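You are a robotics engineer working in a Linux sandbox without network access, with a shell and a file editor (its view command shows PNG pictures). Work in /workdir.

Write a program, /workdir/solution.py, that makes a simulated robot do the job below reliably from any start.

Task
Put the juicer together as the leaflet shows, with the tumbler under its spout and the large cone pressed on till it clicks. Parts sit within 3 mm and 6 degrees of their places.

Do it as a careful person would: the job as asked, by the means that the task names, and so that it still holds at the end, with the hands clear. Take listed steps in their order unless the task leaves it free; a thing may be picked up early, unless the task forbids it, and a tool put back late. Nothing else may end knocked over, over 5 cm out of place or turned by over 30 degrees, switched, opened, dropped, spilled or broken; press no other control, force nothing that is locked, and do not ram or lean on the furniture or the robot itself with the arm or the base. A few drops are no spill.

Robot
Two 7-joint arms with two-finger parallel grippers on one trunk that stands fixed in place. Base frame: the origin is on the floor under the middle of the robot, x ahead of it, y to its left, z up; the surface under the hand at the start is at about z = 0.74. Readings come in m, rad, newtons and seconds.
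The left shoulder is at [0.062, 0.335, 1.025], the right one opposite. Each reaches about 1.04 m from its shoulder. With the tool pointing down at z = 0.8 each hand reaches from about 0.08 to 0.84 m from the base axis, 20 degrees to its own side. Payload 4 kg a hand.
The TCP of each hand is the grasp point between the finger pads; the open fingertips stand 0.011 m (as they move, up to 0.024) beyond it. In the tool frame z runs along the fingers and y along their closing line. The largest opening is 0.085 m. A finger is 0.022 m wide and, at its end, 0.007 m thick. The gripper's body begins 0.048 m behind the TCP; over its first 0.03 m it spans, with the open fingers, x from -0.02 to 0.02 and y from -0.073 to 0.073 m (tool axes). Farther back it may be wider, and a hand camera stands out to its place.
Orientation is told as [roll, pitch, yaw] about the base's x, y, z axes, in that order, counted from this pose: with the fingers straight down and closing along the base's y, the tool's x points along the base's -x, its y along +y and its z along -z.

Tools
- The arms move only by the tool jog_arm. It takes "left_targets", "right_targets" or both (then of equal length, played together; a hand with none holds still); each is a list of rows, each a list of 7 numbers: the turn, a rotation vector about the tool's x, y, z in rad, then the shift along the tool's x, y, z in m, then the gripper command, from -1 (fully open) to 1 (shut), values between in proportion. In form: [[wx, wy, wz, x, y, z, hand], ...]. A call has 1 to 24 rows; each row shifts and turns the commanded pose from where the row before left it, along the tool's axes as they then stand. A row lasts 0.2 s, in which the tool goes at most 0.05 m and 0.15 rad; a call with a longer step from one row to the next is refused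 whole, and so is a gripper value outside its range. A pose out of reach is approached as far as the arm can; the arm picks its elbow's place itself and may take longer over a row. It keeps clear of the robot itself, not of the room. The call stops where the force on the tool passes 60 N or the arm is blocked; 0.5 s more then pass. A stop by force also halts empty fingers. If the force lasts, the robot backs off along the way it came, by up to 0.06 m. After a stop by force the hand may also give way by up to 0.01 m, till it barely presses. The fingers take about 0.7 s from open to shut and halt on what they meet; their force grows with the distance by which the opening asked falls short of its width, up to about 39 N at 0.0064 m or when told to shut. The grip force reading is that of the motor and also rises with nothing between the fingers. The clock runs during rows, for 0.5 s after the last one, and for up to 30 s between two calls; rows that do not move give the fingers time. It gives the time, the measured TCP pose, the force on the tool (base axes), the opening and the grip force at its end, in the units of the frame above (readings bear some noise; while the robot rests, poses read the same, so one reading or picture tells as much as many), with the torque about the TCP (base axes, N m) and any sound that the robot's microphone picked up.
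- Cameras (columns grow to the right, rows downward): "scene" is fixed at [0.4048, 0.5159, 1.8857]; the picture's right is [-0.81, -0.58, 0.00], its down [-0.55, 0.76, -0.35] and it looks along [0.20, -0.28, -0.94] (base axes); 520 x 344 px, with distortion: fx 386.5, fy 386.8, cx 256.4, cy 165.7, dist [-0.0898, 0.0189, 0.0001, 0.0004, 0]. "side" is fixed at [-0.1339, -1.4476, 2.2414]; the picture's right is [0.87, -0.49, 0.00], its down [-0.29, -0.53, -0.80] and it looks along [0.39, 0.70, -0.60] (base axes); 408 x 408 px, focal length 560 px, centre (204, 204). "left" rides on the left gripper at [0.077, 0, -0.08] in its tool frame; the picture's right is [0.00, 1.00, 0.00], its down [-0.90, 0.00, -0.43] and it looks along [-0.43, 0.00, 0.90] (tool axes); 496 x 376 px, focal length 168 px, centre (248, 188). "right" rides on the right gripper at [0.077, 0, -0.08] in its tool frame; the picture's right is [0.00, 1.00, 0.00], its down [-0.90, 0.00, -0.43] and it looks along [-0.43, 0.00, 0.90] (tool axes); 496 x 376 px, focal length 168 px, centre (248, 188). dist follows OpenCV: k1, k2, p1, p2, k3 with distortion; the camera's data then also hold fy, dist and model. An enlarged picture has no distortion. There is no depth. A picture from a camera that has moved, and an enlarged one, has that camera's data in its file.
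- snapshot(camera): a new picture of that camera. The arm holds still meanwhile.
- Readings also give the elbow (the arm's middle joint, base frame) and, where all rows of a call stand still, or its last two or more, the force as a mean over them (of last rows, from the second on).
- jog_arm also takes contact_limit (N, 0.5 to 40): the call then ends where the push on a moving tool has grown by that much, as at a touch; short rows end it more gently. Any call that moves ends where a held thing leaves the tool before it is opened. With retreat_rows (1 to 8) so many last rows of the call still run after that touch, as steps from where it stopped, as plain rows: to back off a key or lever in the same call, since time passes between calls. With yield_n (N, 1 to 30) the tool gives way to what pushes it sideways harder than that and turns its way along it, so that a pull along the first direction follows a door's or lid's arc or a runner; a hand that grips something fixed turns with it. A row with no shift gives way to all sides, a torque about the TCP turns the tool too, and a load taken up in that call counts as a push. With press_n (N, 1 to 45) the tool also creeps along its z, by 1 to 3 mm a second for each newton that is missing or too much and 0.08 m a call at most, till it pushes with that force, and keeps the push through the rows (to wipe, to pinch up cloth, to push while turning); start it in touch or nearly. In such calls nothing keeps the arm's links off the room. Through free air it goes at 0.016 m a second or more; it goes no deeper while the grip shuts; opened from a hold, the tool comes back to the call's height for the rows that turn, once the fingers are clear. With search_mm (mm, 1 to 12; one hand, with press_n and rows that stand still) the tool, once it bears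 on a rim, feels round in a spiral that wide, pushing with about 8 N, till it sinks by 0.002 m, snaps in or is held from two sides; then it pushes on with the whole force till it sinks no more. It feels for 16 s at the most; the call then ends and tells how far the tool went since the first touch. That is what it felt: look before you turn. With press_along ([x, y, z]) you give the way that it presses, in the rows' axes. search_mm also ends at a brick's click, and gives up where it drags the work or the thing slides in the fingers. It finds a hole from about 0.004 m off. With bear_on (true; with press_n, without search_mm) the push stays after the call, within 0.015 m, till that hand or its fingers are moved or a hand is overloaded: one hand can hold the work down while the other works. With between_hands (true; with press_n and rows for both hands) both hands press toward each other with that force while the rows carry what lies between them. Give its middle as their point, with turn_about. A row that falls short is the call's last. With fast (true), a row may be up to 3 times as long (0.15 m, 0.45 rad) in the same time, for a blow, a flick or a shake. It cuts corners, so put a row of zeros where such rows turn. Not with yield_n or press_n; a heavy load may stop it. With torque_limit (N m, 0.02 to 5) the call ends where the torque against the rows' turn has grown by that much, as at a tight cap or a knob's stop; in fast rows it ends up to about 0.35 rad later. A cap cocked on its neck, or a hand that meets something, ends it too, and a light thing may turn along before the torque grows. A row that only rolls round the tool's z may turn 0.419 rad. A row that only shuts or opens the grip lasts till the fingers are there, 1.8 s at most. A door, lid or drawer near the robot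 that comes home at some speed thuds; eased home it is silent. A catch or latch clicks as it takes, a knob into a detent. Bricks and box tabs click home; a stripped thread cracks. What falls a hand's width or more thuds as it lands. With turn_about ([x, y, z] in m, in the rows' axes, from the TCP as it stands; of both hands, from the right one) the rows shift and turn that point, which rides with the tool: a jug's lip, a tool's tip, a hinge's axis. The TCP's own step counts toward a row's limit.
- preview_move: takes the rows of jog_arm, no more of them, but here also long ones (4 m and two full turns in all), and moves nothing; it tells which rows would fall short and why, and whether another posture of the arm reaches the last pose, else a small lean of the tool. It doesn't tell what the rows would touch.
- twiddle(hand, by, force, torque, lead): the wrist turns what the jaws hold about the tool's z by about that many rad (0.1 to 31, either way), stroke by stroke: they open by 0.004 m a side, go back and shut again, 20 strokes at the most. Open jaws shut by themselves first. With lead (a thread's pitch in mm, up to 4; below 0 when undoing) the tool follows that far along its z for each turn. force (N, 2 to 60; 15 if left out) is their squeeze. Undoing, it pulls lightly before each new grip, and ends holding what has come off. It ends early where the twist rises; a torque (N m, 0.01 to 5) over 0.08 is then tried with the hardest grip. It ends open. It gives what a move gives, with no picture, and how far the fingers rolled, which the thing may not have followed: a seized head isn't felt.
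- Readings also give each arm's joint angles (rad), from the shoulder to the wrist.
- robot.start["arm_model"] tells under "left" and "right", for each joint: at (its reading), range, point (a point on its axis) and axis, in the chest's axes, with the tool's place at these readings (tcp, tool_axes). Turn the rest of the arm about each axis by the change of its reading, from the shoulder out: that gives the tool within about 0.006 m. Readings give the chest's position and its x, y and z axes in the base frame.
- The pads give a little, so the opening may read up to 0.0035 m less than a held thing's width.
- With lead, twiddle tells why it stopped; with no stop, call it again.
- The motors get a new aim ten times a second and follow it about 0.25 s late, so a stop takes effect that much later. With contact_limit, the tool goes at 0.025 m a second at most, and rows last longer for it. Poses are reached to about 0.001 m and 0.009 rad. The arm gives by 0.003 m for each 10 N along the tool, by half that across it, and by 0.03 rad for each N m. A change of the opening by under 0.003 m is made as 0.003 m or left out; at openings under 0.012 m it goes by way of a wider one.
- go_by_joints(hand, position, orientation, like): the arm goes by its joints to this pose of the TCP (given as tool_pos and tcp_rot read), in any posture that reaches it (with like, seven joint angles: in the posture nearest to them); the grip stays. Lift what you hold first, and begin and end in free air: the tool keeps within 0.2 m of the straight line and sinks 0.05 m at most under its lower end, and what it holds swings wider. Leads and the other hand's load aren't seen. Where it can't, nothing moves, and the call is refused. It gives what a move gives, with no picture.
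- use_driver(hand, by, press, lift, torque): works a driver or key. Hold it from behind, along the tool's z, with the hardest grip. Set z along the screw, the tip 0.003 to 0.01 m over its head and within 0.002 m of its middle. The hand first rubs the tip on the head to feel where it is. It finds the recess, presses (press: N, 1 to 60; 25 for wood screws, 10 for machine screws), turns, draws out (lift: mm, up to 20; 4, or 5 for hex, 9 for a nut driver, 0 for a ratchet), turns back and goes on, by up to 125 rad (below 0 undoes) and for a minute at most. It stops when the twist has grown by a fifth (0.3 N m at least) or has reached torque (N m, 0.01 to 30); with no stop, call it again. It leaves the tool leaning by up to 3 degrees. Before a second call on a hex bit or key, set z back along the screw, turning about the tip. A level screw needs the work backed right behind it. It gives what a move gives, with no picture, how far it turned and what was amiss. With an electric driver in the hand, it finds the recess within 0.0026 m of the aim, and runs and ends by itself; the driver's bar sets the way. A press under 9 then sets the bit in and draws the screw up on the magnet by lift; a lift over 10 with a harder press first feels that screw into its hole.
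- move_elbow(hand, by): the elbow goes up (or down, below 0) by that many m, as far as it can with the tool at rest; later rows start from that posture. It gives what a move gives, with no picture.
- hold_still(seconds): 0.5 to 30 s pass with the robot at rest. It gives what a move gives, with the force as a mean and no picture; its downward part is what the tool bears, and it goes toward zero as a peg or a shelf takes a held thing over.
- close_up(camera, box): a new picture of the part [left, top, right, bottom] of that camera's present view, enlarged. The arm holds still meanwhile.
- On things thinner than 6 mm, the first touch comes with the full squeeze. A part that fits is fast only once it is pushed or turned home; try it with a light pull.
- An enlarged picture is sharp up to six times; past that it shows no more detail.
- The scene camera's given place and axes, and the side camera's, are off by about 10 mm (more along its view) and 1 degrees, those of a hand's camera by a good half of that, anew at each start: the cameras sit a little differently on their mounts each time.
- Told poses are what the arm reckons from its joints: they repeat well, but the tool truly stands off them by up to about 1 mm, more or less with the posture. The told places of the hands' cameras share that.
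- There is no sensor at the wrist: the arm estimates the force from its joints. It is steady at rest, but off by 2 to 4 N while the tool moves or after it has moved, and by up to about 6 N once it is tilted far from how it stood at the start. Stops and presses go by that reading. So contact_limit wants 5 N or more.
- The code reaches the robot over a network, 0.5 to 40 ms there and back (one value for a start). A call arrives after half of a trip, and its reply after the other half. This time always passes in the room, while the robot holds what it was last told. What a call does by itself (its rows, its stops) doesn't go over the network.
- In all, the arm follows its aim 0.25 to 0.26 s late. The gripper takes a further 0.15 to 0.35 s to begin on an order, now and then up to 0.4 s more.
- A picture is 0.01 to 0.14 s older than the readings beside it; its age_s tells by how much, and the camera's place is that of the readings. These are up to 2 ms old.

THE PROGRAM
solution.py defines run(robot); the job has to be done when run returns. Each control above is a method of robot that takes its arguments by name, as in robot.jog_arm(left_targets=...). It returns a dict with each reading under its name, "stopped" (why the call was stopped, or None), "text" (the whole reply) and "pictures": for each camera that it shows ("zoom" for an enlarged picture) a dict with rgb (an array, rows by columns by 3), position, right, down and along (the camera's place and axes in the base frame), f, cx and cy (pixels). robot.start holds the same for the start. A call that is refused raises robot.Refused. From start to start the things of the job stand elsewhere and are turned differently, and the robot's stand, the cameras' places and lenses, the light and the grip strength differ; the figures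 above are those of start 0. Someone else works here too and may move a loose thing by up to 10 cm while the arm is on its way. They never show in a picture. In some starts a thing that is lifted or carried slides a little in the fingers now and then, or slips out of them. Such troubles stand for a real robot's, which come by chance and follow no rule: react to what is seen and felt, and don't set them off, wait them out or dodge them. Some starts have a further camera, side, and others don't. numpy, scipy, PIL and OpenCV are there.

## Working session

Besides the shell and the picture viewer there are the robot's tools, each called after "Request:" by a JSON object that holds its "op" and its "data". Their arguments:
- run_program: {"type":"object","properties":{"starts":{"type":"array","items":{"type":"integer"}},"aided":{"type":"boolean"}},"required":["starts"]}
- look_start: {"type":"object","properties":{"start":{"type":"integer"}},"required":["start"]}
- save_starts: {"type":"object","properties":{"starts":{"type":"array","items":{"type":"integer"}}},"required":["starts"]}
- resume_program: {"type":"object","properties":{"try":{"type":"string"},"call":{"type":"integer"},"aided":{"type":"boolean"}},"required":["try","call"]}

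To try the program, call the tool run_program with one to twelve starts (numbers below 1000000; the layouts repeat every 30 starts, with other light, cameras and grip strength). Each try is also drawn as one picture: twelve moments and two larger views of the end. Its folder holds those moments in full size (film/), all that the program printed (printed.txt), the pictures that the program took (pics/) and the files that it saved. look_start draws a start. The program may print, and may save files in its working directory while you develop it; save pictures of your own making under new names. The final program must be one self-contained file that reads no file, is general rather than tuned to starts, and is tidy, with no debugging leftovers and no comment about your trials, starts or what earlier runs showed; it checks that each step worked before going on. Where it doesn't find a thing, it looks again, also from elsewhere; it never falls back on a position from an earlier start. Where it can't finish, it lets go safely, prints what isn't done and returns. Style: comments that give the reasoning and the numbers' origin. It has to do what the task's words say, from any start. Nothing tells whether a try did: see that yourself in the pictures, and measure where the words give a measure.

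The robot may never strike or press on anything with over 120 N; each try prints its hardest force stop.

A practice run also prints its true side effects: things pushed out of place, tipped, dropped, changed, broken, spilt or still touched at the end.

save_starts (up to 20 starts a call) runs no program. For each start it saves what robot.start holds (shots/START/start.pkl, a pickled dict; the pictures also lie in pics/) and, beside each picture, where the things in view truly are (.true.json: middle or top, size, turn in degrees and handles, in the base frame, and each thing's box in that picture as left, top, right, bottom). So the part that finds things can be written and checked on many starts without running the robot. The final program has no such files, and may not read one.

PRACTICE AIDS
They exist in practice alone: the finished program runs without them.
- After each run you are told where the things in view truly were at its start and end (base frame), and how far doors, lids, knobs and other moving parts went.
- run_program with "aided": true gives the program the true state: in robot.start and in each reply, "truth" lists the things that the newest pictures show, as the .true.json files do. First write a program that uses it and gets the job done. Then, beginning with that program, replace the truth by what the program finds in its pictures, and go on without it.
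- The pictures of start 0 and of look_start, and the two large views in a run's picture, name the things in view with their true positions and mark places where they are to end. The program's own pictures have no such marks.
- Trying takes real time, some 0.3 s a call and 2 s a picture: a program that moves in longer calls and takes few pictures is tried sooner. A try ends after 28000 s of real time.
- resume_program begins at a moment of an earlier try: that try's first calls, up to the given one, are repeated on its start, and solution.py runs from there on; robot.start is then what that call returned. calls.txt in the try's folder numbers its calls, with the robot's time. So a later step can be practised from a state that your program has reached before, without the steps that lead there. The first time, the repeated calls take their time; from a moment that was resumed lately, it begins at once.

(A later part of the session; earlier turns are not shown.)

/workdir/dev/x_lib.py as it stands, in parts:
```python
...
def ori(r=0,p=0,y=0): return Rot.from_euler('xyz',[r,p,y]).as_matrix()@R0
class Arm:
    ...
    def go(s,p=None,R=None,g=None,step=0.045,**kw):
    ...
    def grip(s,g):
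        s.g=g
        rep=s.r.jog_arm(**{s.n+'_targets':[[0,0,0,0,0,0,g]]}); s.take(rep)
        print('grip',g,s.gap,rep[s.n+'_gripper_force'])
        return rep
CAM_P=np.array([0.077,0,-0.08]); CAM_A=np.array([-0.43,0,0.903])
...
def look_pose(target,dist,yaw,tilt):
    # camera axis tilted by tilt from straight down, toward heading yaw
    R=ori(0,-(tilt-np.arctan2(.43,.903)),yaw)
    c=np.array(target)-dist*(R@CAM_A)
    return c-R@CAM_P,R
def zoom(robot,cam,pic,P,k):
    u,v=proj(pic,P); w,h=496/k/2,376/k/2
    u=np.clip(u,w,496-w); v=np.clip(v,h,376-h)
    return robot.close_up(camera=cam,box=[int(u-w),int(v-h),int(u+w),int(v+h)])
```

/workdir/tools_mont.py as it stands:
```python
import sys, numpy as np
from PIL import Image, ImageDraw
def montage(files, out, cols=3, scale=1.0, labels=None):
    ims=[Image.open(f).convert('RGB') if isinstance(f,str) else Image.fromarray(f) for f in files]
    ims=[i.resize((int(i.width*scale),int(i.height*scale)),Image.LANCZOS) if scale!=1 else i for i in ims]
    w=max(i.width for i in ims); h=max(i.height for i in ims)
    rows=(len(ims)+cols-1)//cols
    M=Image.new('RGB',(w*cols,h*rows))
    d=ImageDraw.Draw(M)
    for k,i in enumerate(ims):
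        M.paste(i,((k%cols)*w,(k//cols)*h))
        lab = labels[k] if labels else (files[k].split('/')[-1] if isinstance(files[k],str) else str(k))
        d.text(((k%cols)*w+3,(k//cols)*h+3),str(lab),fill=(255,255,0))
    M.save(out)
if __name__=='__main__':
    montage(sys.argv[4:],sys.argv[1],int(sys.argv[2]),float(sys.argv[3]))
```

View /workdir/v/a.png

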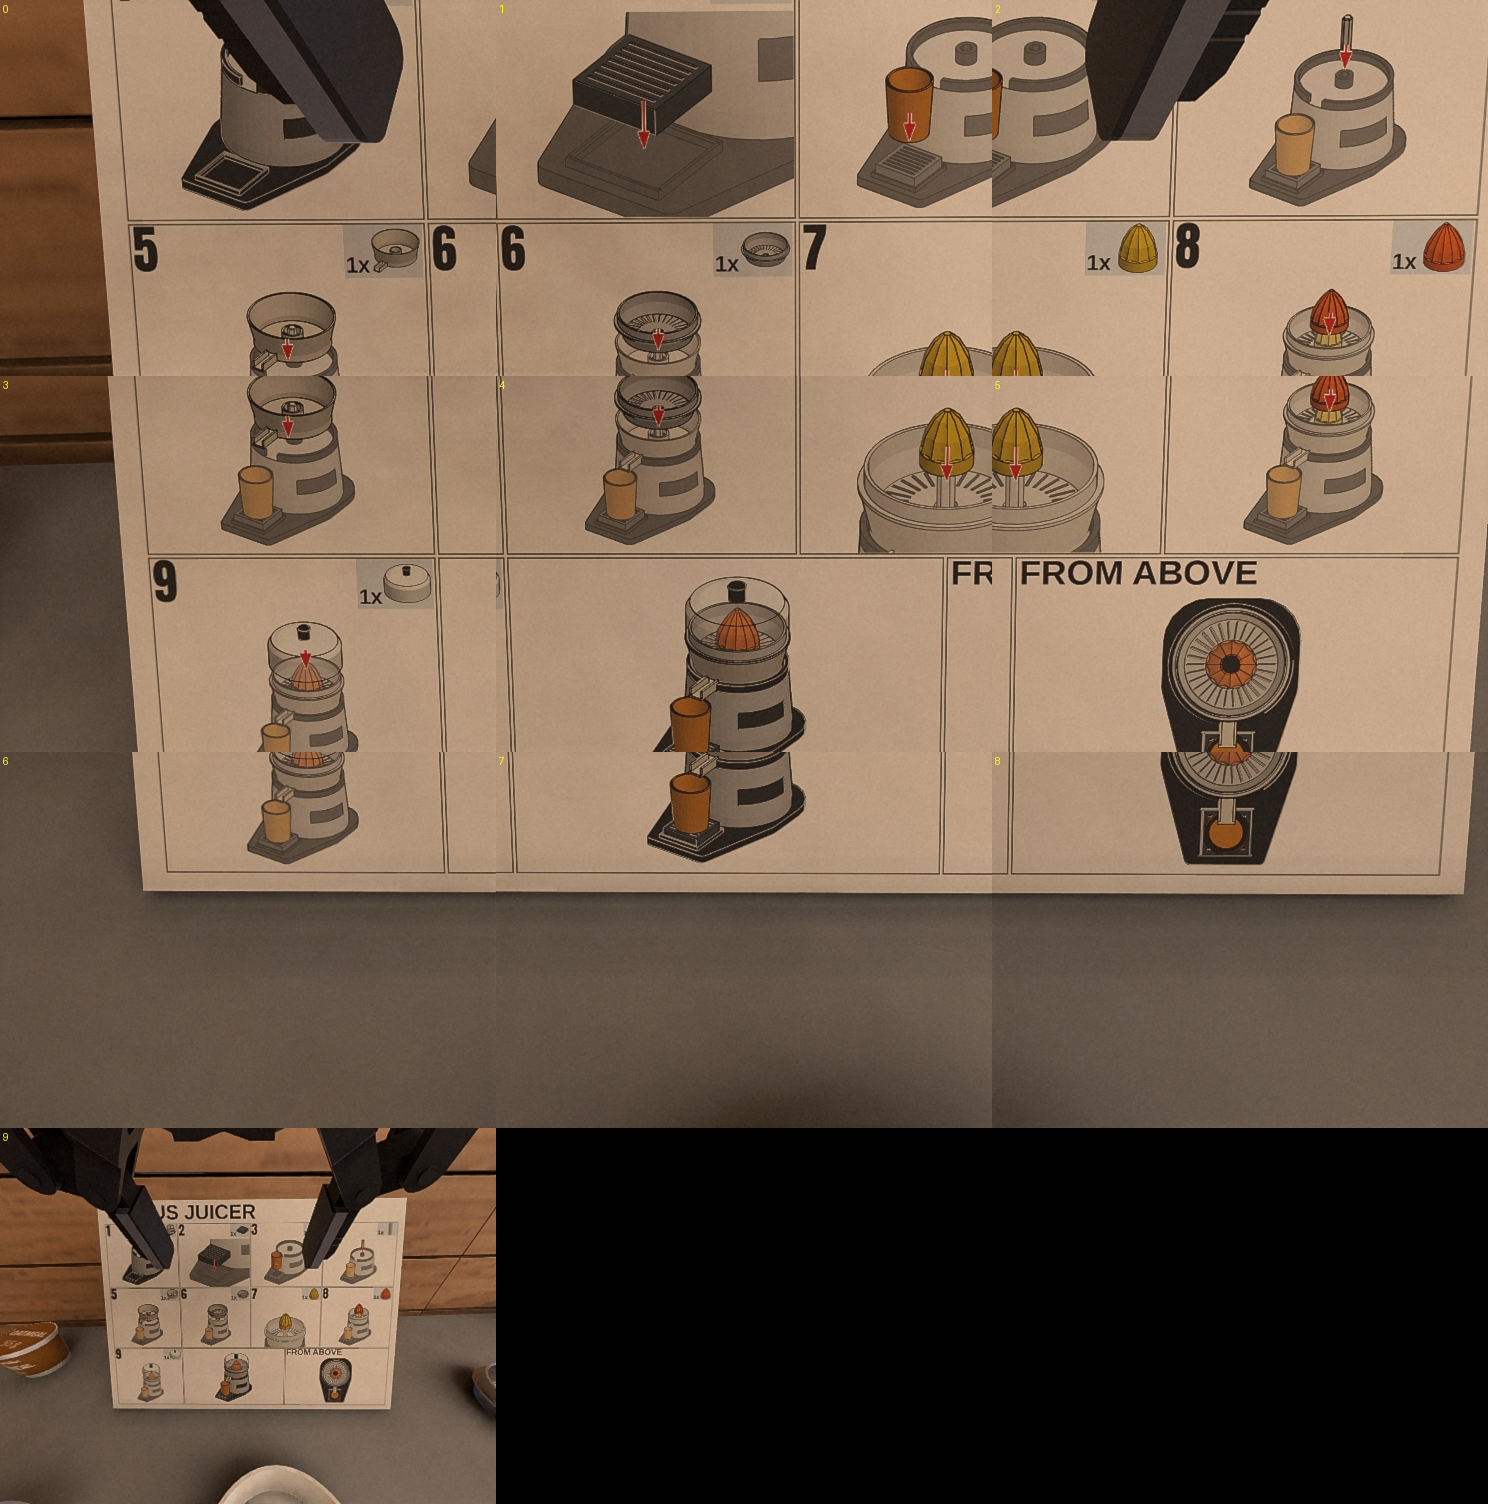

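```bash
cd /workdir; python - <<'EOF'
import pickle,numpy as np
from scipy.spatial.transform import Rotation as Rot
exec(open('dev/x_lib.py').read())
np.set_printoptions(precision=4,suppress=True,linewidth=170)
for i in range(20):
    s=pickle.load(open(f'shots/{i}/start.pkl','rb'))
    o=[]
    for n in ('left','right'):
        c=s['pictures'][n]; R=ori(*s[n+'_tcp_rot']); p=np.array(s[n+'_tool_pos'])
        C=np.c_[c['right'],c['down'],c['along']]
        M=np.array([[0,1,0],[-.903,0,-.43],[-.43,0,.903]]).T
        o+= [R.T@(c['position']-p), Rot.from_matrix(M.T@R.T@C).as_rotvec(), s[n+'_joint angles']]
    print(i,*o)
# zero-configuration model
s=pickle.load(open(f'shots/0/start.pkl','rb'))
for n in ('left','right'):
    m=s['arm_model'][n]
    P=np.array(m['point']);A=np.array(m['axis']);t=np.array(m['tcp']);Rt=np.array(m['tool_axes']).T
    for j in range(7):
        Q=Rot.from_rotvec(A[j]/np.linalg.norm(A[j])*-m['at'][j]).as_matrix()
        P[j+1:]=(P[j+1:]-P[j])@Q.T+P[j]; A[j+1:]=A[j+1:]@Q.T; t=Q@(t-P[j])+P[j]; Rt=Q@Rt
    print(P);print(A);print(t,Rt)
EOF
```

```text
0 [ 0.0772 -0.0002 -0.0807] [-0.0001  0.0004  0.0017] [0.45, 0.414, 1.063, 1.452, -0.36, 1.485, -2.536] [ 0.0773  0.002  -0.0798] [ 0.0004 -0.0005  0.0017] [0.307, 0.38, -0.361, 1.337, 0.133, 1.449, 2.478]
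1 [ 0.0774  0.0002 -0.0805] [-0.0006 -0.0011 -0.0009] [0.037, 0.358, -0.637, 1.454, 0.213, 1.401, 2.461] [ 0.0771  0.0017 -0.0797] [-0.0009 -0.0008 -0.0014] [-0.52, 0.377, -0.939, 1.484, 0.304, 1.436, 2.716]
2 [ 0.0773 -0.0002 -0.0806] [-0.0014  0.0025 -0.0006] [-0.506, 0.539, -1.124, 1.515, 0.489, 1.396, 2.491] [ 0.0769  0.0019 -0.0798] [-0.0011  0.0021  0.0003] [-0.01, 0.405, -0.742, 1.489, 0.278, 1.354, 2.393]
3 [ 0.0776  0.0002 -0.0805] [-0.0018 -0.      0.0008] [-0.899, 0.564, -1.595, 1.436, 0.569, 1.695, 2.519] [ 0.0773  0.002  -0.0798] [-0.0016 -0.0001  0.002 ] [0.138, 0.384, -0.559, 1.433, 0.202, 1.384, 2.442]
4 [ 0.0774 -0.0002 -0.0807] [0.0002 0.002  0.0004] [-0.112, 0.518, -0.717, 1.37, 0.339, 1.379, 2.538] [ 0.077   0.0021 -0.0797] [-0.001   0.0006  0.0001] [-0.391, 0.339, -1.094, 1.431, 0.3, 1.55, 2.457]
5 [ 0.0774  0.     -0.0805] [ 0.0023  0.001  -0.0003] [-0.871, 0.447, -1.309, 1.62, 0.436, 1.414, 2.658] [ 0.0772  0.0022 -0.0796] [ 0.0013 -0.0005  0.0001] [0.265, 0.354, -0.403, 1.244, 0.14, 1.567, 2.494]
6 [ 0.0774  0.0001 -0.0805] [-0.0001  0.001  -0.0007] [0.134, 0.202, -0.316, 1.459, 0.063, 1.489, 2.691] [ 0.0771  0.0019 -0.0799] [-0.0001  0.0015 -0.0016] [0.012, 0.555, -0.644, 1.292, 0.326, 1.4, 2.505]
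7 [ 0.0774  0.     -0.0809] [-0.0015 -0.0015  0.0017] [0.101, 0.335, -0.555, 1.349, 0.173, 1.508, 2.501] [ 0.0772  0.0021 -0.0799] [-0.0013 -0.0011  0.0004] [-0.305, 0.33, -0.956, 1.532, 0.272, 1.419, 2.471]
8 [ 0.0774  0.0002 -0.0809] [-0.0006 -0.0001  0.    ] [-0.103, 0.241, -0.616, 1.539, 0.14, 1.407, 2.618] [ 0.0769  0.0022 -0.0799] [-0.0012  0.0003  0.0012] [-0.171, 0.251, -0.716, 1.503, 0.164, 1.449, 2.592]
9 [ 0.0779  0.0002 -0.0806] [-0.0013 -0.0012 -0.0007] [2.267, -0.59, 1.265, 1.566, 0.569, 1.742, 2.192] [ 0.0773  0.0018 -0.0798] [-0.0005 -0.0006  0.0005] [0.641, 0.284, -0.12, 1.527, 0.035, 1.332, 2.377]
10 [ 0.0774  0.0004 -0.0808] [-0.001  -0.0005 -0.0005] [-0.696, 0.407, -1.096, 1.614, 0.37, 1.346, 2.693] [ 0.077   0.0019 -0.0795] [-0.0016 -0.0001  0.0001] [0.033, 0.262, -0.517, 1.443, 0.129, 1.471, 2.594]
11 [ 0.0776  0.0001 -0.0807] [-0.0002 -0.0011 -0.0012] [-0.876, 0.642, -1.576, 1.602, 0.644, 1.55, 2.421] [ 0.0771  0.0017 -0.0797] [ 0.0003 -0.0008  0.0002] [0.623, 0.304, -0.15, 1.571, 0.047, 1.272, 2.361]
12 [ 0.0774  0.0001 -0.0807] [ 0.0004 -0.0002 -0.0001] [-0.134, 0.188, -0.59, 1.485, 0.105, 1.499, 2.688] [ 0.077   0.0021 -0.0796] [ 0.      0.0007 -0.0009] [0.143, 0.368, -0.515, 1.478, 0.183, 1.342, 2.47]
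13 [ 0.0775  0.0002 -0.0806] [-0.0004 -0.0013 -0.0007] [0.028, 0.379, -0.675, 1.452, 0.237, 1.393, 2.431] [ 0.077   0.0017 -0.0796] [ 0.0008 -0.0013 -0.0007] [-0.625, 0.379, -1.365, 1.477, 0.37, 1.58, 2.421]
14 [ 0.0772  0.0001 -0.0806] [-0.0004 -0.0006 -0.0002] [2.11, -0.623, 1.4, 1.576, 0.62, 1.663, 2.457] [ 0.0772  0.0018 -0.0799] [-0.0002 -0.0006 -0.0003] [-0.173, 0.426, 0.595, 1.299, -0.234, 1.487, -2.396]
15 [ 0.0775  0.0001 -0.0804] [-0.0021 -0.0004  0.0009] [-0.731, 0.579, -1.501, 1.382, 0.583, 1.689, 2.464] [ 0.0772  0.0023 -0.0798] [-0.0009 -0.0015  0.0014] [-0.019, 0.358, -0.742, 1.328, 0.239, 1.543, 2.445]
16 [ 0.0775 -0.     -0.0807] [-0.0018 -0.0018 -0.0009] [-0.616, 0.483, -1.473, 1.538, 0.482, 1.553, 2.286] [ 0.0773  0.0017 -0.0795] [-0.0018 -0.0011 -0.002 ] [-0.321, 0.581, -1.028, 1.422, 0.496, 1.414, 2.431]
17 [ 0.0776  0.0002 -0.0806] [-0.0011  0.0008 -0.0016] [-0.084, 0.585, -0.803, 1.306, 0.414, 1.419, 2.445] [ 0.077   0.0017 -0.0797] [-0.0002  0.0019 -0.0011] [-0.328, 0.557, -1.023, 1.395, 0.473, 1.449, 2.457]
18 [ 0.0774 -0.0001 -0.0811] [-0.0002  0.0026 -0.0002] [-0.195, 0.365, -0.543, 1.532, 0.194, 1.297, 2.772] [ 0.0769  0.0016 -0.0797] [-0.0007  0.002  -0.    ] [-0.007, 0.281, -0.602, 1.388, 0.157, 1.522, 2.557]
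19 [ 0.0774  0.0002 -0.0806] [ 0.0004 -0.0006 -0.0001] [-0.414, 0.513, -1.009, 1.487, 0.438, 1.381, 2.524] [ 0.0775  0.002  -0.0796] [-0.0004 -0.0003 -0.001 ] [-0.016, 0.38, -0.717, 1.484, 0.251, 1.374, 2.426]
[[ 0.06    0.33   -0.1284]
 [ 0.06    0.3353 -0.    ]
 [ 0.06    0.3417  0.2104]
 [ 0.0599  0.3354  0.4208]
 [ 0.06    0.3289  0.6293]
 [ 0.0599  0.3288  0.7352]
 [ 0.0599  0.3286  0.9027]]
[[ 0.      0.     -1.    ]
 [-0.0001  1.      0.    ]
 [-0.0001  0.      1.    ]
 [-0.0002  1.      0.    ]
 [-0.0001 -0.0001  1.    ]
 [-0.0002  1.      0.0001]
 [-0.     -0.0001  1.    ]]
[0.0599 0.3285 1.0447] [[-1.      0.0001 -0.    ]
 [-0.0001 -1.     -0.0001]
 [-0.     -0.0001  1.    ]]
[[ 0.06   -0.33   -0.1284]
 [ 0.06   -0.3353  0.    ]
 [ 0.06   -0.3417  0.2104]
 [ 0.06   -0.3354  0.4208]
 [ 0.06   -0.3291  0.6292]
 [ 0.0601 -0.3289  0.7351]
 [ 0.06   -0.3287  0.9025]]
[[ 0.      0.      1.    ]
 [-0.      1.      0.    ]
 [-0.      0.     -1.    ]
 [ 0.0001  1.      0.0001]
 [-0.      0.0001 -1.    ]
 [ 0.0002  1.      0.    ]
 [ 0.     -0.     -1.    ]]
[ 0.0599 -0.3288  1.0446] [[-1.     -0.0002 -0.    ]
 [ 0.0002 -1.      0.    ]
 [-0.      0.      1.    ]]
```

```bash
cd /workdir; cat >> dev/x_lib.py <<'EOF'
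LOG=[]
def shot(robot,arm,P,k,tag):
    # zoom toward P using the told mount
    c=arm.p+arm.R@CAM_P
    pic=dict(position=c,right=arm.R@[0,1,0],down=arm.R@[-.903,0,-.43],along=arm.R@CAM_A,f=168.5,cx=248,cy=188)
    r=zoom(robot,arm.n,pic,P,k) if k>1 else robot.snapshot(camera=arm.n)
    pc=list(r['pictures'].values())[0]
    LOG.append(dict(tag=tag,pic=pc,arm=arm.n,p=arm.p.copy(),R=arm.R.copy(),truth=r.get('truth'),gap=arm.gap))
    return pc
def dump(name='log.pkl'):
    pickle.dump(LOG,open(name,'wb'))
EOF
cat > dev/x2.py <<'EOF'
def run(robot):
    L=Arm(robot,'left'); Rr=Arm(robot,'right')
    T={t['name']:t for t in robot.start['truth']}
    Rr.go([0.4,-0.45,1.1])
    def survey(A,name,size,dz=0):
        c=np.array(T[name]['centre'])+[0,0,dz]
        if name=='juicer base': c=c+[0.0,0,0]
        sh=np.array([0.06,0.335 if A.n=='left' else -0.335])
        h=np.arctan2(*(c[:2]-sh)[::-1])
        sg=1 if A.n=='left' else -1
        for yaw,tilt,d in [(h+sg*0.3,0.95,0.30),(h+sg*0.9,0.7,0.27),(h+sg*1.5,0.3,0.26)]:
            p,R=look_pose(c,d,yaw,tilt)
            if p[2]<0.88: p=p+(R@CAM_A)*(0.88-p[2])/(R@CAM_A)[2]
            A.go(p,R)
            dd=np.linalg.norm(A.p+A.R@CAM_P-c)
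            shot(robot,A,c,min(6,376*dd/168.5/size),name)
    for n,sz in [('drip block',.09),('small cone',.07),('amber tumbler',.1),('juice bowl',.19),('dust cover',.19),('juicer base',.26)]:
        survey(L,n,sz)
    L.go([0.4,0.45,1.1],ori(0,0,0.5))
    for n,sz in [('drive shaft',.09),('large cone',.09),('pulp strainer',.17)]:
        survey(Rr,n,sz)
    dump()
EOF
cat dev/x_lib.py dev/x2.py > solution.py
```

```text
(no output)
```

Request:
{"op": "run_program", "data": {"starts": [3], "aided": true}}

```text
start 3: the program ran to its end; ended at 62 s after 56 calls; force stops 0; side effects: none; picture: runs/004_start3/film.png
truly, at the start (base frame, m): juicer base middle [0.637, 0.072, 0.8], turned -84.0 degrees; drip block middle [0.412, 0.211, 0.748], turned -5.0 degrees; amber tumbler middle [0.522, 0.183, 0.774], turned -80.0 degrees; drive shaft middle [0.491, -0.056, 0.777], turned -85.0 degrees; juice bowl middle [0.686, 0.285, 0.764], turned -109.0 degrees; pulp strainer middle [0.802, -0.114, 0.76], turned -113.0 degrees; small cone middle [0.407, 0.315, 0.764], turned 86.0 degrees; dust cover middle [0.683, 0.463, 0.78], turned -92.0 degrees; large cone middle [0.645, -0.248, 0.771], turned 86.0 degrees; shaft stand middle [0.491, -0.056, 0.749], turned -85.0 degrees
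truly, at the end (base frame, m): juicer base middle [0.637, 0.072, 0.8], turned -84.0 degrees; drip block middle [0.412, 0.211, 0.748], turned -5.0 degrees; amber tumbler middle [0.522, 0.183, 0.774], turned -80.0 degrees; drive shaft middle [0.491, -0.056, 0.777], turned -85.0 degrees; juice bowl middle [0.686, 0.285, 0.764], turned -109.0 degrees; pulp strainer middle [0.802, -0.114, 0.76], turned -113.0 degrees; small cone middle [0.407, 0.315, 0.764], turned 86.0 degrees; dust cover middle [0.683, 0.463, 0.78], turned -92.0 degrees; large cone middle [0.645, -0.248, 0.771], turned 86.0 degrees; shaft stand middle [0.491, -0.056, 0.749], turned -85.0 degrees; leaflet middle [0.925, 0.29, 0.873], turned -78.0 degrees
.4 -0.4 -0.3] [ 0.001 -0.003  0.006] f [-2.5  0.1 -1.6] gap 0.0853
left go [0.4054 0.3029 0.9222] err [ 0.8 -0.5  0.3] [-0.004  0.    -0.009] f [-1.2 -1.1 -0.5] gap 0.0853
left go [0.3841 0.1855 0.9158] err [-0.7  0.9 -0.3] [ 0.004 -0.002  0.001] f [ 0.1  0.6 -0.3] gap 0.0853
left go [0.4558 0.1394 0.9226] err [ 0.1 -0.6 -0.5] [0.001 0.004 0.002] f [-1.9  0.2 -0.5] gap 0.0853
left go [0.5174 0.1717 0.9322] err [ 0.3 -0.   0.2] [-0.003 -0.001 -0.001] f [-0.9 -1.3  1.2] gap 0.0853
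left go [0.5514 0.2549 0.9058] err [-0.2  0.3  0.5] [-0.    -0.008 -0.003] f [-1.3 -2.2 -0.8] gap 0.0853
left go [0.632  0.227  0.9126] err [ 0.   0.5 -0.1] [0.001 0.005 0.005] f [-1.6  0.8  0.1] gap 0.0853
left go [0.6842 0.273  0.9222] err [ 0.1 -0.4 -0.4] [-0.001  0.002 -0.002] f [-0.9  0.1  0.6] gap 0.0853
left go [0.5621 0.3965 0.9218] err [-0.3  0.4  0.2] [-0.003 -0.004 -0.002] f [ 1.6 -0.6 -0.5] gap 0.0853
left go [0.6472 0.3923 0.9286] err [ 0.6  0.1 -1.2] [0.008 0.001 0.001] f [-2.4  0.1  1.7] gap 0.0853
left go [0.6846 0.4509 0.9382] err [-1.2 -2.2  0.1] [ 0.012 -0.004 -0.021] f [-0.8 -1.1  0.6] gap 0.0853
left go [0.5002 0.0896 0.9418] err [ 0.4 -1.   1.3] [-0.001  0.003 -0.001] f [-1.2 -0.7 -1.3] gap 0.0853
left go [0.5664 0.0359 0.9486] err [0.8 1.5 0.4] [0.001 0.001 0.005] f [-1.8  0.3 -0.8] gap 0.0853
left go [0.6312 0.0613 0.9582] err [-0.3 -0.8  0. ] [-0.005 -0.001 -0.002] f [-0.7 -1.6  0. ] gap 0.0853
left go [0.4  0.45 1.1 ] err [  7.  -14.6  -5.4] [-0.001  0.002  0.027] f [ 0.7  0.5 -0.1] gap 0.0853
right go [ 0.3582 -0.0934  0.9188] err [-0.5 -0.  -0.7] [-0.002 -0.001 -0.002] f [ 0.6  0.  -1.1] gap 0.0853
right go [ 0.4159 -0.0307  0.9256] err [ 1.2 -1.2  1.3] [0.004 0.003 0.005] f [-0.2 -1.  -0.6] gap 0.0853
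right go [ 0.4837 -0.0463  0.9352] err [ 0.  -0.5  0.8] [ 0.    -0.002 -0.009] f [-0.3 -1.2  1.1] gap 0.0853
right go [ 0.5086 -0.2271  0.9128] err [ 0.5  0.2 -0.5] [ 0.002 -0.001  0.001] f [-0.2  0.2 -0.9] gap 0.0853
right go [ 0.5871 -0.1938  0.9196] err [-0.   0.3 -0.3] [-0.006  0.001 -0.001] f [-0.3 -1.3 -0.5] gap 0.0853
right go [ 0.6424 -0.2361  0.9292] err [-0.2  0.2 -0.1] [ 0.004 -0.001  0.003] f [ 1.   0.3 -0.6] gap 0.0853
right go [ 0.6641 -0.1125  0.9018] err [-0.1  0.3 -0.4] [-0.002 -0.     0.001] f [-1.3 -1.  -0.2] gap 0.0853
right go [ 0.7371 -0.0686  0.9086] err [ 0.3 -0.3 -0.7] [-0.002 -0.    -0.003] f [ 0.3 -1.4 -0.5] gap 0.0853
right go [ 0.7977 -0.1026  0.9182] err [-45.3  24.8  -7.1] [-0.232 -0.187  0.441] f [ 0.3 -1.   0.4] gap 0.0853
```

```bash
cd /workdir; ls runs/004_start3; python tools_mont.py v/a.png 3 1.0 $(ls runs/004_start3/pics/*zoom.png | head -12);  python tools_mont.py v/b.png 3 1.0 $(ls runs/004_start3/pics/*zoom.png | tail -15)
```

```text
calls.txt
film
film.png
log.pkl
pics
printed.txt
solution.py
```

View /workdir/v/a.png

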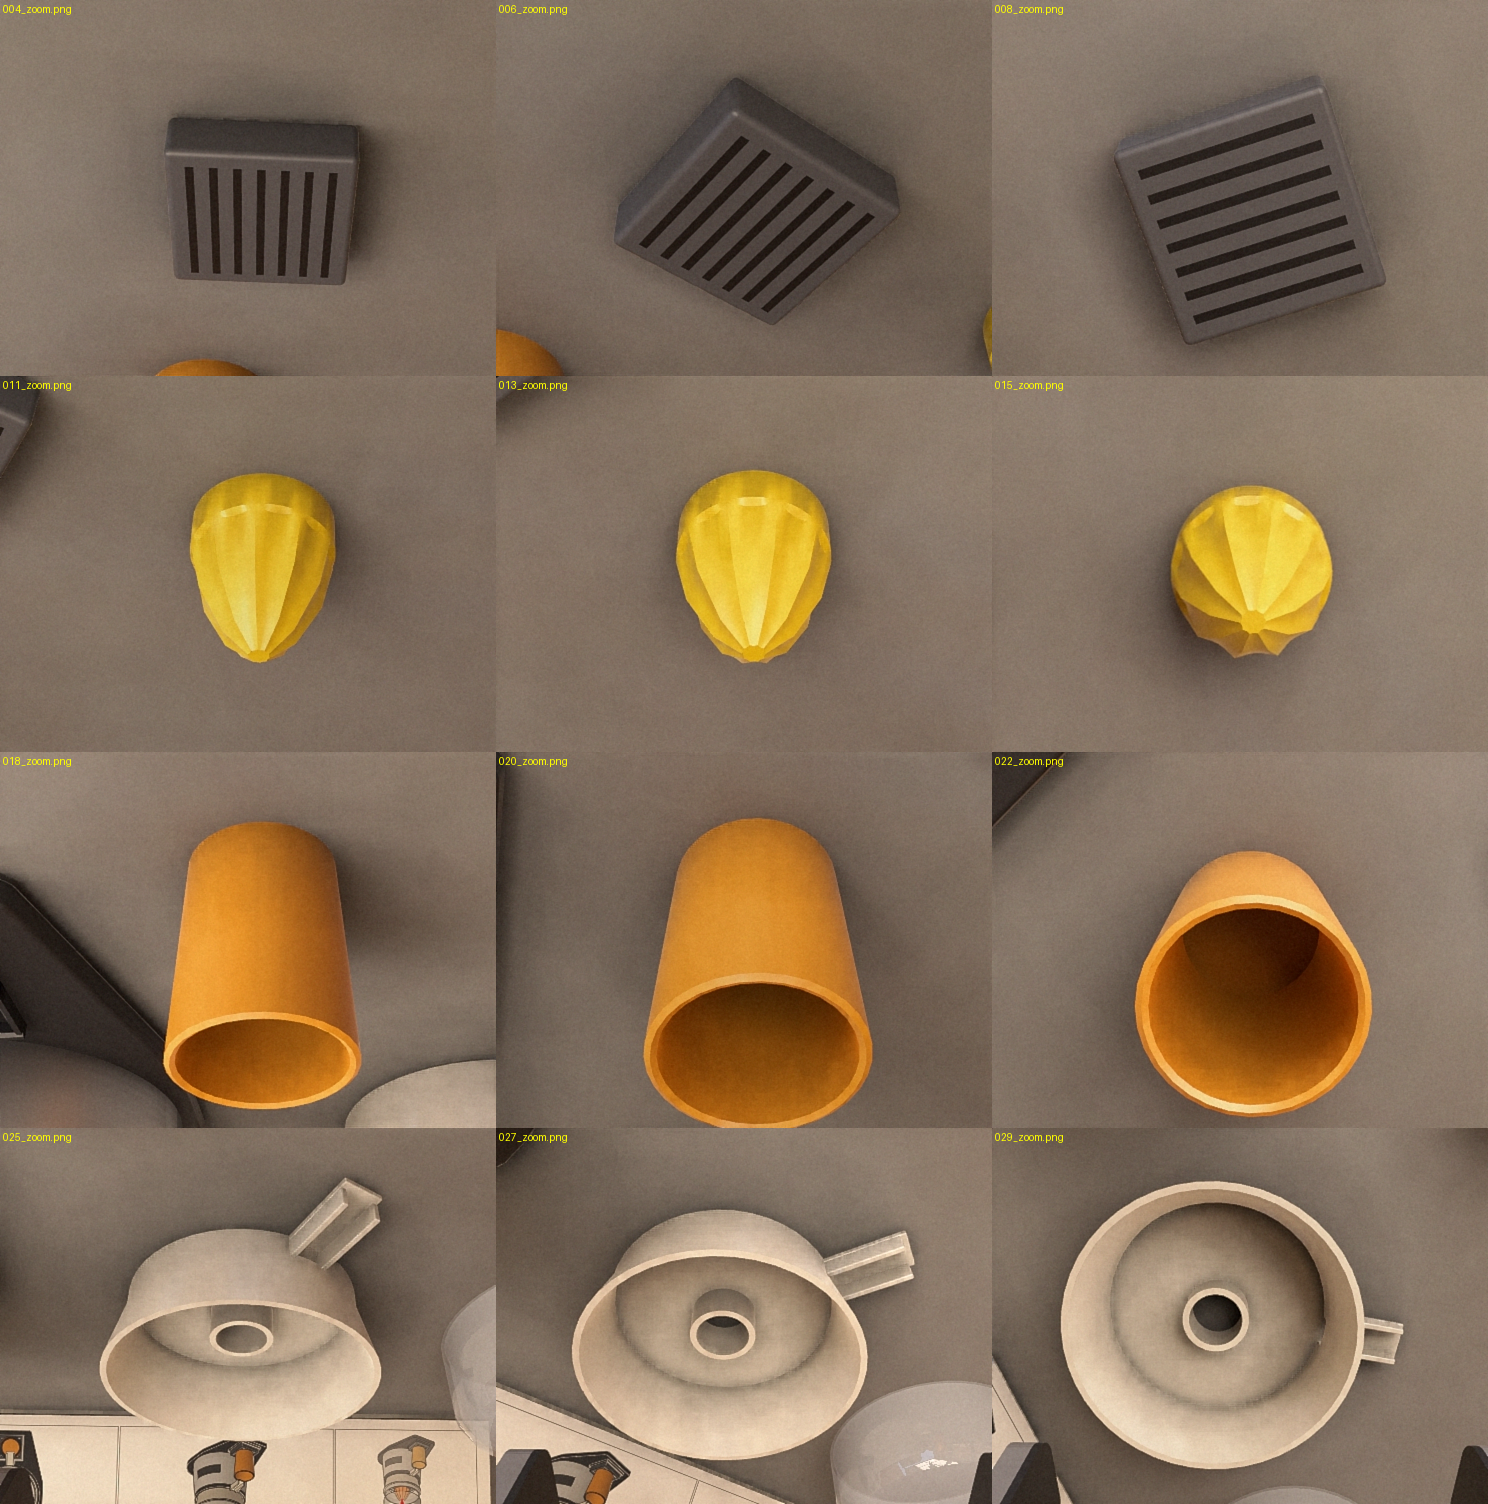

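View /workdir/v/b.png

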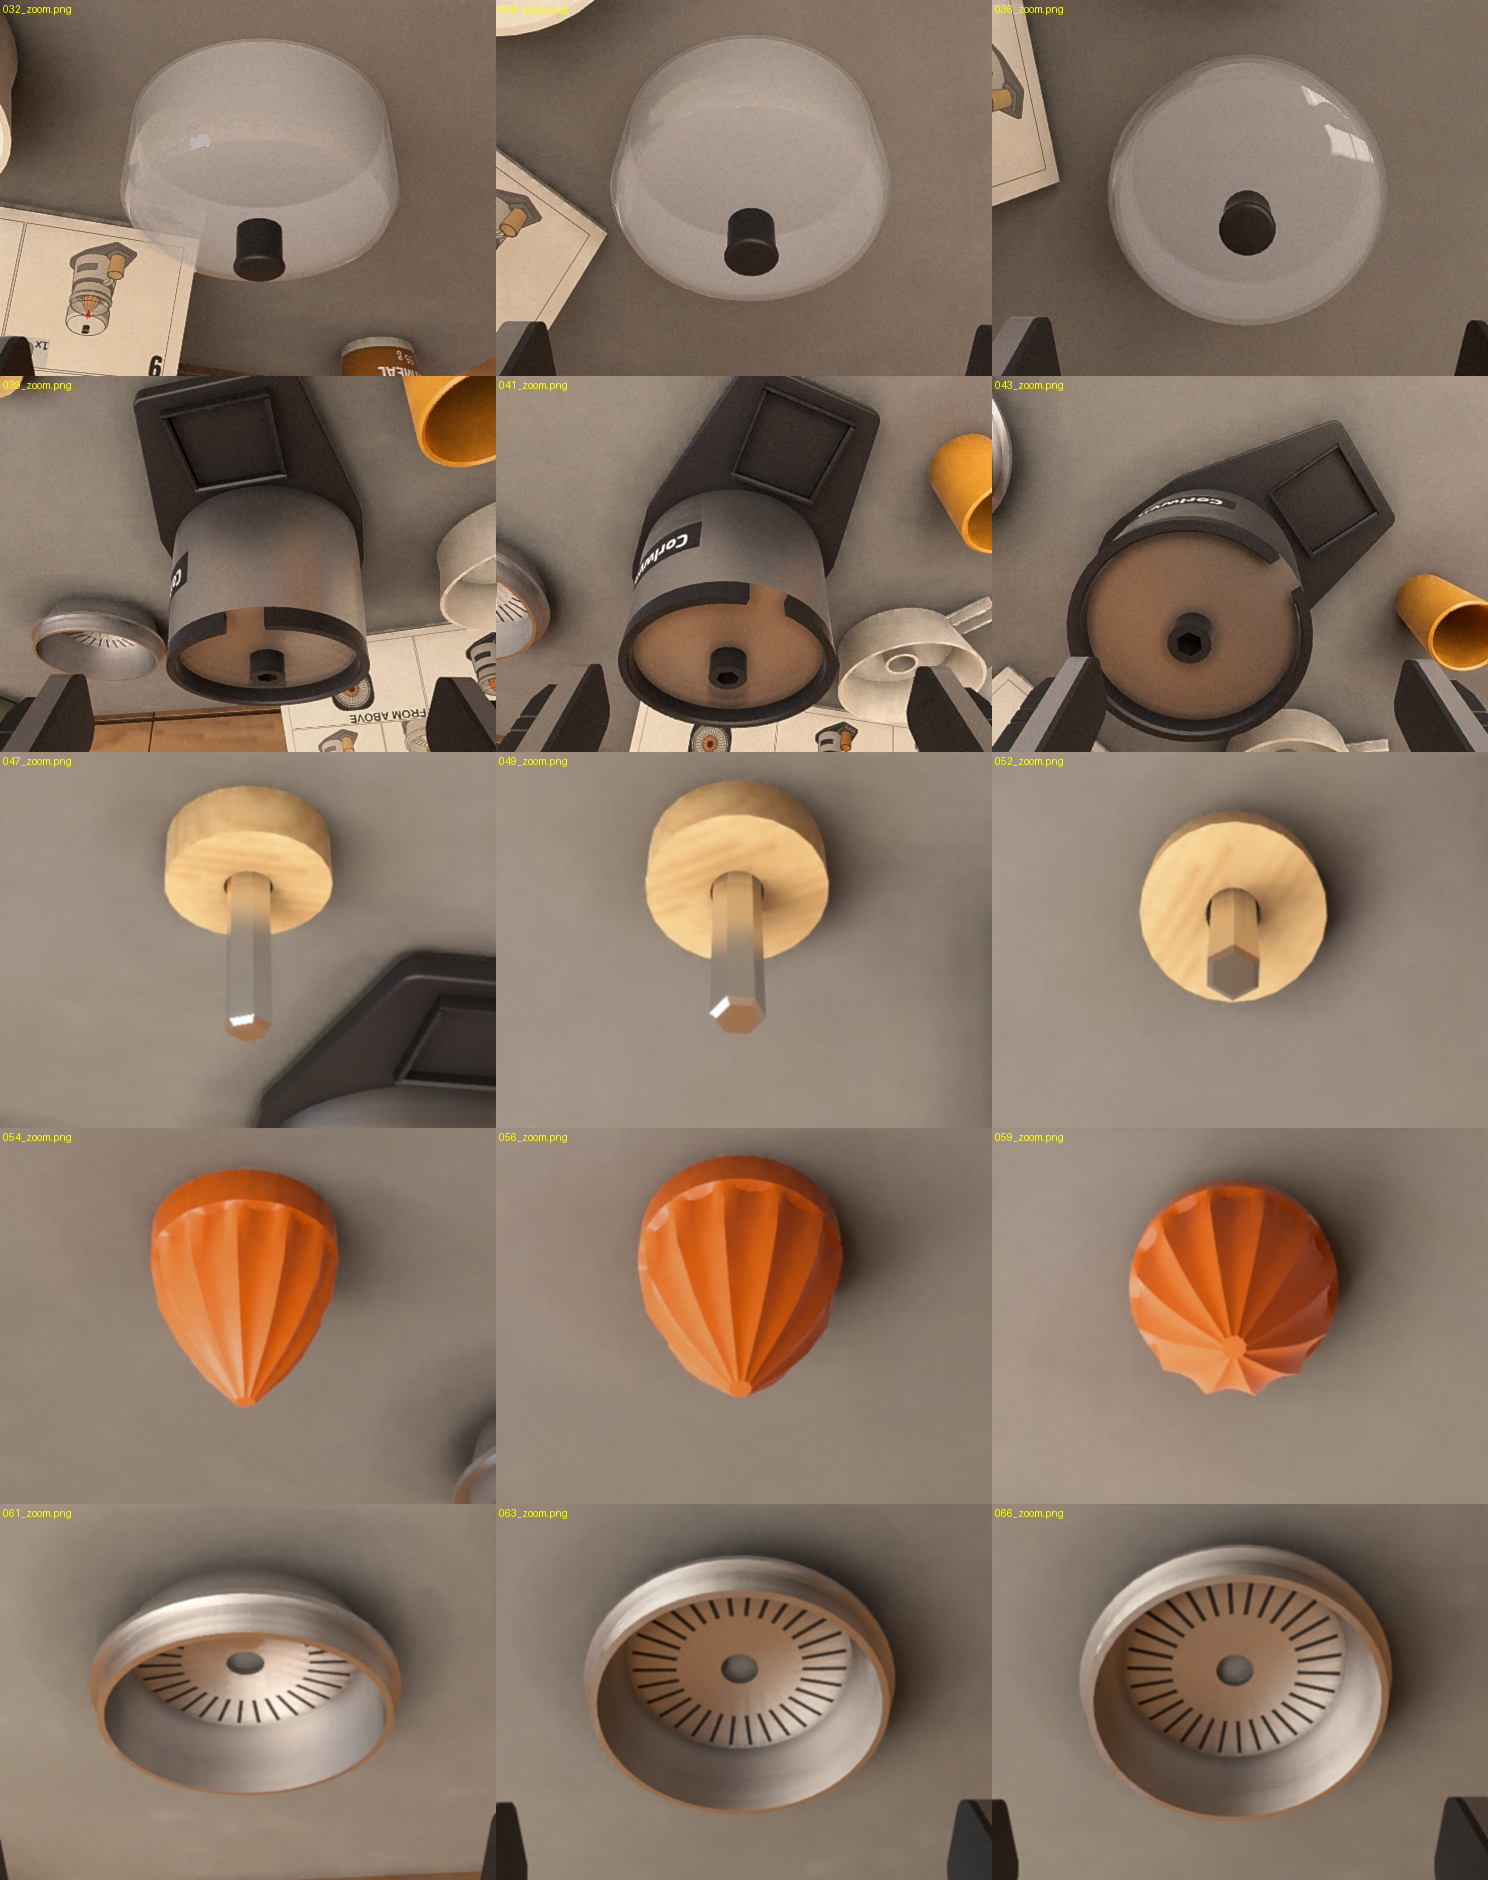

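```bash
cd /workdir; cat > dev/x3.py <<'EOF'
def tip(g): return 0.011+0.0572*(np.sqrt(1-((g/2-0.0052)/0.0572)**2)-0.758)
def gcmd(w): return float(np.clip(1-2*w/0.085,-1,1))
def run(robot):
    L=Arm(robot,'left'); Rr=Arm(robot,'right')
    T={t['name']:t for t in robot.start['truth']}
    Rr.go([0.4,-0.45,1.1]); L.go([0.4,0.45,1.1],ori(0,0,0.6))
    def show(A,B,name,c,w,ztip,yaw,h,size,opening=0.085):
        sg=1 if A.n=='left' else -1
        R=ori(0,0,yaw)
        A.go([c[0],c[1],1.0],R,gcmd(opening))
        p=np.array([c[0],c[1],ztip+tip(w)])
        A.go(p+[0,0,.06],R); A.go(p,R,step=0.02)
        A.grip(1.0); A.go(p+[0,0,.01],R,step=0.005); r=A.go([c[0],c[1],1.1],R)
        r=robot.snapshot(camera=A.n); print([t for t in r['truth'] if t['name']==name])
        A.go([0.45,sg*0.2,1.15],ori(0,0,sg*0.6))
        A.go([0.45,sg*0.1,1.15],ori(-sg*1.2,0,0)@Rot.from_rotvec([0,0,0]).as_matrix())
        ctr=A.p+A.R@[0,0,tip(w)]
        for dx,roll,yw in [(-0.07,1.5,0),(-0.07,0.5,0),(0.0,0.15,-sg*1.5)]:
            R2=ori(sg*roll,0,0) if yw==0 else ori(0,-0.9,0.0)
            if yw==0: p2=ctr-0.25*(R2@CAM_A)-R2@CAM_P
            else: continue
            B.go(p2,R2); shot(robot,B,ctr,min(6,376*0.25/168.5/size),name); 
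            if name.endswith('cone'): shot(robot,B,ctr,1,name)
        B.go([0.4,-sg*0.45,1.1],ori(0,0,-sg*0.6))
        A.go([0.45,sg*0.2,1.15],ori(0,0,sg*0.6))
        A.go([c[0],c[1],1.0],R); A.go(p+[0,0,.02],R); A.go(p,R,step=0.01,contact_limit=8); A.grip(gcmd(opening)); A.go([c[0],c[1],1.0],R)
    show(L,Rr,'small cone',T['small cone']['centre'],0.042,0.743,0.8,0.048,0.09)
    show(L,Rr,'juice bowl',np.array(T['juice bowl']['centre'])+[0.016*np.cos(np.radians(-109+90)),0.016*np.sin(np.radians(-109+90)),0],0.03,0.752,0.8,0.048,0.2,0.055)
    show(L,Rr,'dust cover',T['dust cover']['centre'],0.02,0.802,0.8,0.048,0.2,0.055)
    L.go([0.4,0.45,1.1],ori(0,0,0.6))
    show(Rr,L,'large cone',T['large cone']['centre'],0.058,0.743,-0.8,0.048,0.1)
    show(Rr,L,'drive shaft',T['drive shaft']['centre'],0.012,0.788,np.radians(-85+90-60),0.048,0.12,0.04)
    c=np.array(T['pulp strainer']['centre'])-0.063*np.array([np.cos(0.3),np.sin(0.3),0])
    show(Rr,L,'pulp strainer',c,0.003,0.768,0.3-np.pi/2,0.048,0.28,0.025)
    dump()
EOF
cat dev/x_lib.py dev/x3.py > solution.py
```

```text
(no output)
```

Request:
{"op": "run_program", "data": {"starts": [3], "aided": true}}

```text
start 3: the program ran to its end; ended at 214 s after 127 calls; force stops 0; side effects: none; picture: runs/005_start3/film.png
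truly, at the start (base frame, m): juicer base middle [0.637, 0.072, 0.8], turned -84.0 degrees; drip block middle [0.412, 0.211, 0.748], turned -5.0 degrees; amber tumbler middle [0.522, 0.183, 0.774], turned -80.0 degrees; drive shaft middle [0.491, -0.056, 0.777], turned -85.0 degrees; juice bowl middle [0.686, 0.285, 0.764], turned -109.0 degrees; pulp strainer middle [0.802, -0.114, 0.76], turned -113.0 degrees; small cone middle [0.407, 0.315, 0.764], turned 86.0 degrees; dust cover middle [0.683, 0.463, 0.78], turned -92.0 degrees; large cone middle [0.645, -0.248, 0.771], turned 86.0 degrees; shaft stand middle [0.491, -0.056, 0.749], turned -85.0 degrees
truly, at the end (base frame, m): juicer base middle [0.637, 0.072, 0.8], turned -84.0 degrees; drip block middle [0.412, 0.211, 0.748], turned -5.0 degrees; amber tumbler middle [0.522, 0.183, 0.774], turned -80.0 degrees; drive shaft middle [0.492, -0.057, 0.777], turned -84.0 degrees; juice bowl middle [0.702, 0.304, 0.764], turned -86.0 degrees; pulp strainer middle [0.802, -0.114, 0.76], turned -115.0 degrees; small cone middle [0.407, 0.316, 0.764], turned 88.0 degrees; dust cover middle [0.684, 0.462, 0.78], turned -92.0 degrees; large cone middle [0.645, -0.248, 0.771], turned 86.0 degrees; shaft stand middle [0.492, -0.057, 0.749], turned -83.0 degrees; napkin pack middle [1.02, -0.44, 0.785], turned -76.0 degrees
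err [ 0.  -1.1 -0.2] [ 0.009  0.    -0.007] f [-0.5 -1.7 -0.3] gap 0.0
right go [ 0.491 -0.056  1.   ] err [-0.1  0.1 -2.7] [-0.009  0.008  0.005] f [-0.1 -0.7  0.3] gap 0.0
right go [ 0.491  -0.056   0.8328] err [ 0.9 -0.8  1.6] [ 0.002 -0.007 -0.003] f [-1.2 -2.  -0.8] gap 0.0
STOP stopped in row 2 (right hand): the force on the tool changed by as much as was asked; the commanded pose now lies on the row's line, as far along as the tool got
right go [ 0.491  -0.056   0.8128] err [ 1.9  0.  20.8] [ 0.002 -0.007 -0.003] f [-0.9 -1.7 -0.5] gap 0.0
grip 0.05882352941176472 0.04 0.2
right go [ 0.491 -0.056  1.   ] err [ 0.7  0.6 -1.4] [-0.007  0.001 -0.004] f [-0.9 -1.7  0.3] gap 0.04
right go [ 0.7418 -0.1326  1.    ] err [-34.3  10.5   0.1] [ 0.008 -0.007  0.044] f [-1.4 -1.3  0.4] gap 0.0247
right go [ 0.7418 -0.1326  0.8527] err [-1.  -0.4 -1. ] [-0.001  0.004  0.002] f [ 0.2 -1.6  0.4] gap 0.0247
right go [ 0.7418 -0.1326  0.7927] err [0.1 0.5 0.3] [-0.001  0.004  0.002] f [-0.1 -1.7 -0.8] gap 0.0247
grip 1.0 0.0036 39.0
right go [ 0.7418 -0.1326  0.8027] err [-0.4  0.  -1.2] [-0.001 -0.006 -0.007] f [-0.9 -1.1 -2.1] gap 0.0036
right go [ 0.7418 -0.1326  1.1   ] err [  -2.2   -0.7 -180.6] [ 0.001 -0.005  0.004] f [ 0.1 -0.8 -0.2] gap 0.0036
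[{'name': 'pulp strainer', 'centre': [0.799, -0.115, 0.886], 'size': [0.138, 0.138, 0.04], 'yaw': -112.0, 'tilt': 0, 'foot_top_z': [0.866, 0.907]}]
right go [ 0.45 -0.2   1.15] err [ 0.8  0.2 -0.8] [-0.002  0.001 -0.006] f [ 0.1 -1.6 -1.2] gap 0.0036
right go [ 0.45 -0.1   1.15] err [-0.4  1.2  0.7] [ 0.006 -0.004  0.007] f [ 1.2 -0.4 -1.4] gap 0.0036
left go [0.419  0.0697 1.1522] err [ 0.2 -1.5 -0.1] [ 0.003 -0.007 -0.002] f [ 0.9  0.2 -0.7] gap 0.0556
left go [ 0.419  -0.0058  1.2698] err [0.2 0.7 0.7] [-0.004  0.002  0.004] f [-0.3 -1.   0.3] gap 0.0556
left go [0.4  0.45 1.1 ] err [ 1.  -0.5  0.8] [ 0.002  0.001 -0.003] f [-1.3  1.4 -0.3] gap 0.0556
right go [ 0.45 -0.2   1.15] err [-0.9 -1.4 -0.1] [-0.001  0.003  0.   ] f [ 0.1 -1.  -0.4] gap 0.0036
right go [ 0.7418 -0.1326  1.    ] err [-37.9 -10.1  18.3] [-0.003 -0.005  0.082] f [ 0.  -1.8 -1.8] gap 0.0036
right go [ 0.7418 -0.1326  0.8127] err [0.1 0.1 0.4] [ 0.003 -0.001 -0.001] f [ 0.1 -1.1 -0.1] gap 0.0031
right go [ 0.7418 -0.1326  0.7927] err [0.4 1.2 0.8] [ 0.001 -0.002 -0.001] f [-1.1 -0.2  1.1] gap 0.0031
grip 0.4117647058823529 0.0247 0.1
right go [ 0.7418 -0.1326  1.    ] err [ -1.5  -0.4 -83.3] [ 0.001 -0.005 -0.001] f [-0.4 -1.4  0.3] gap 0.0247
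```

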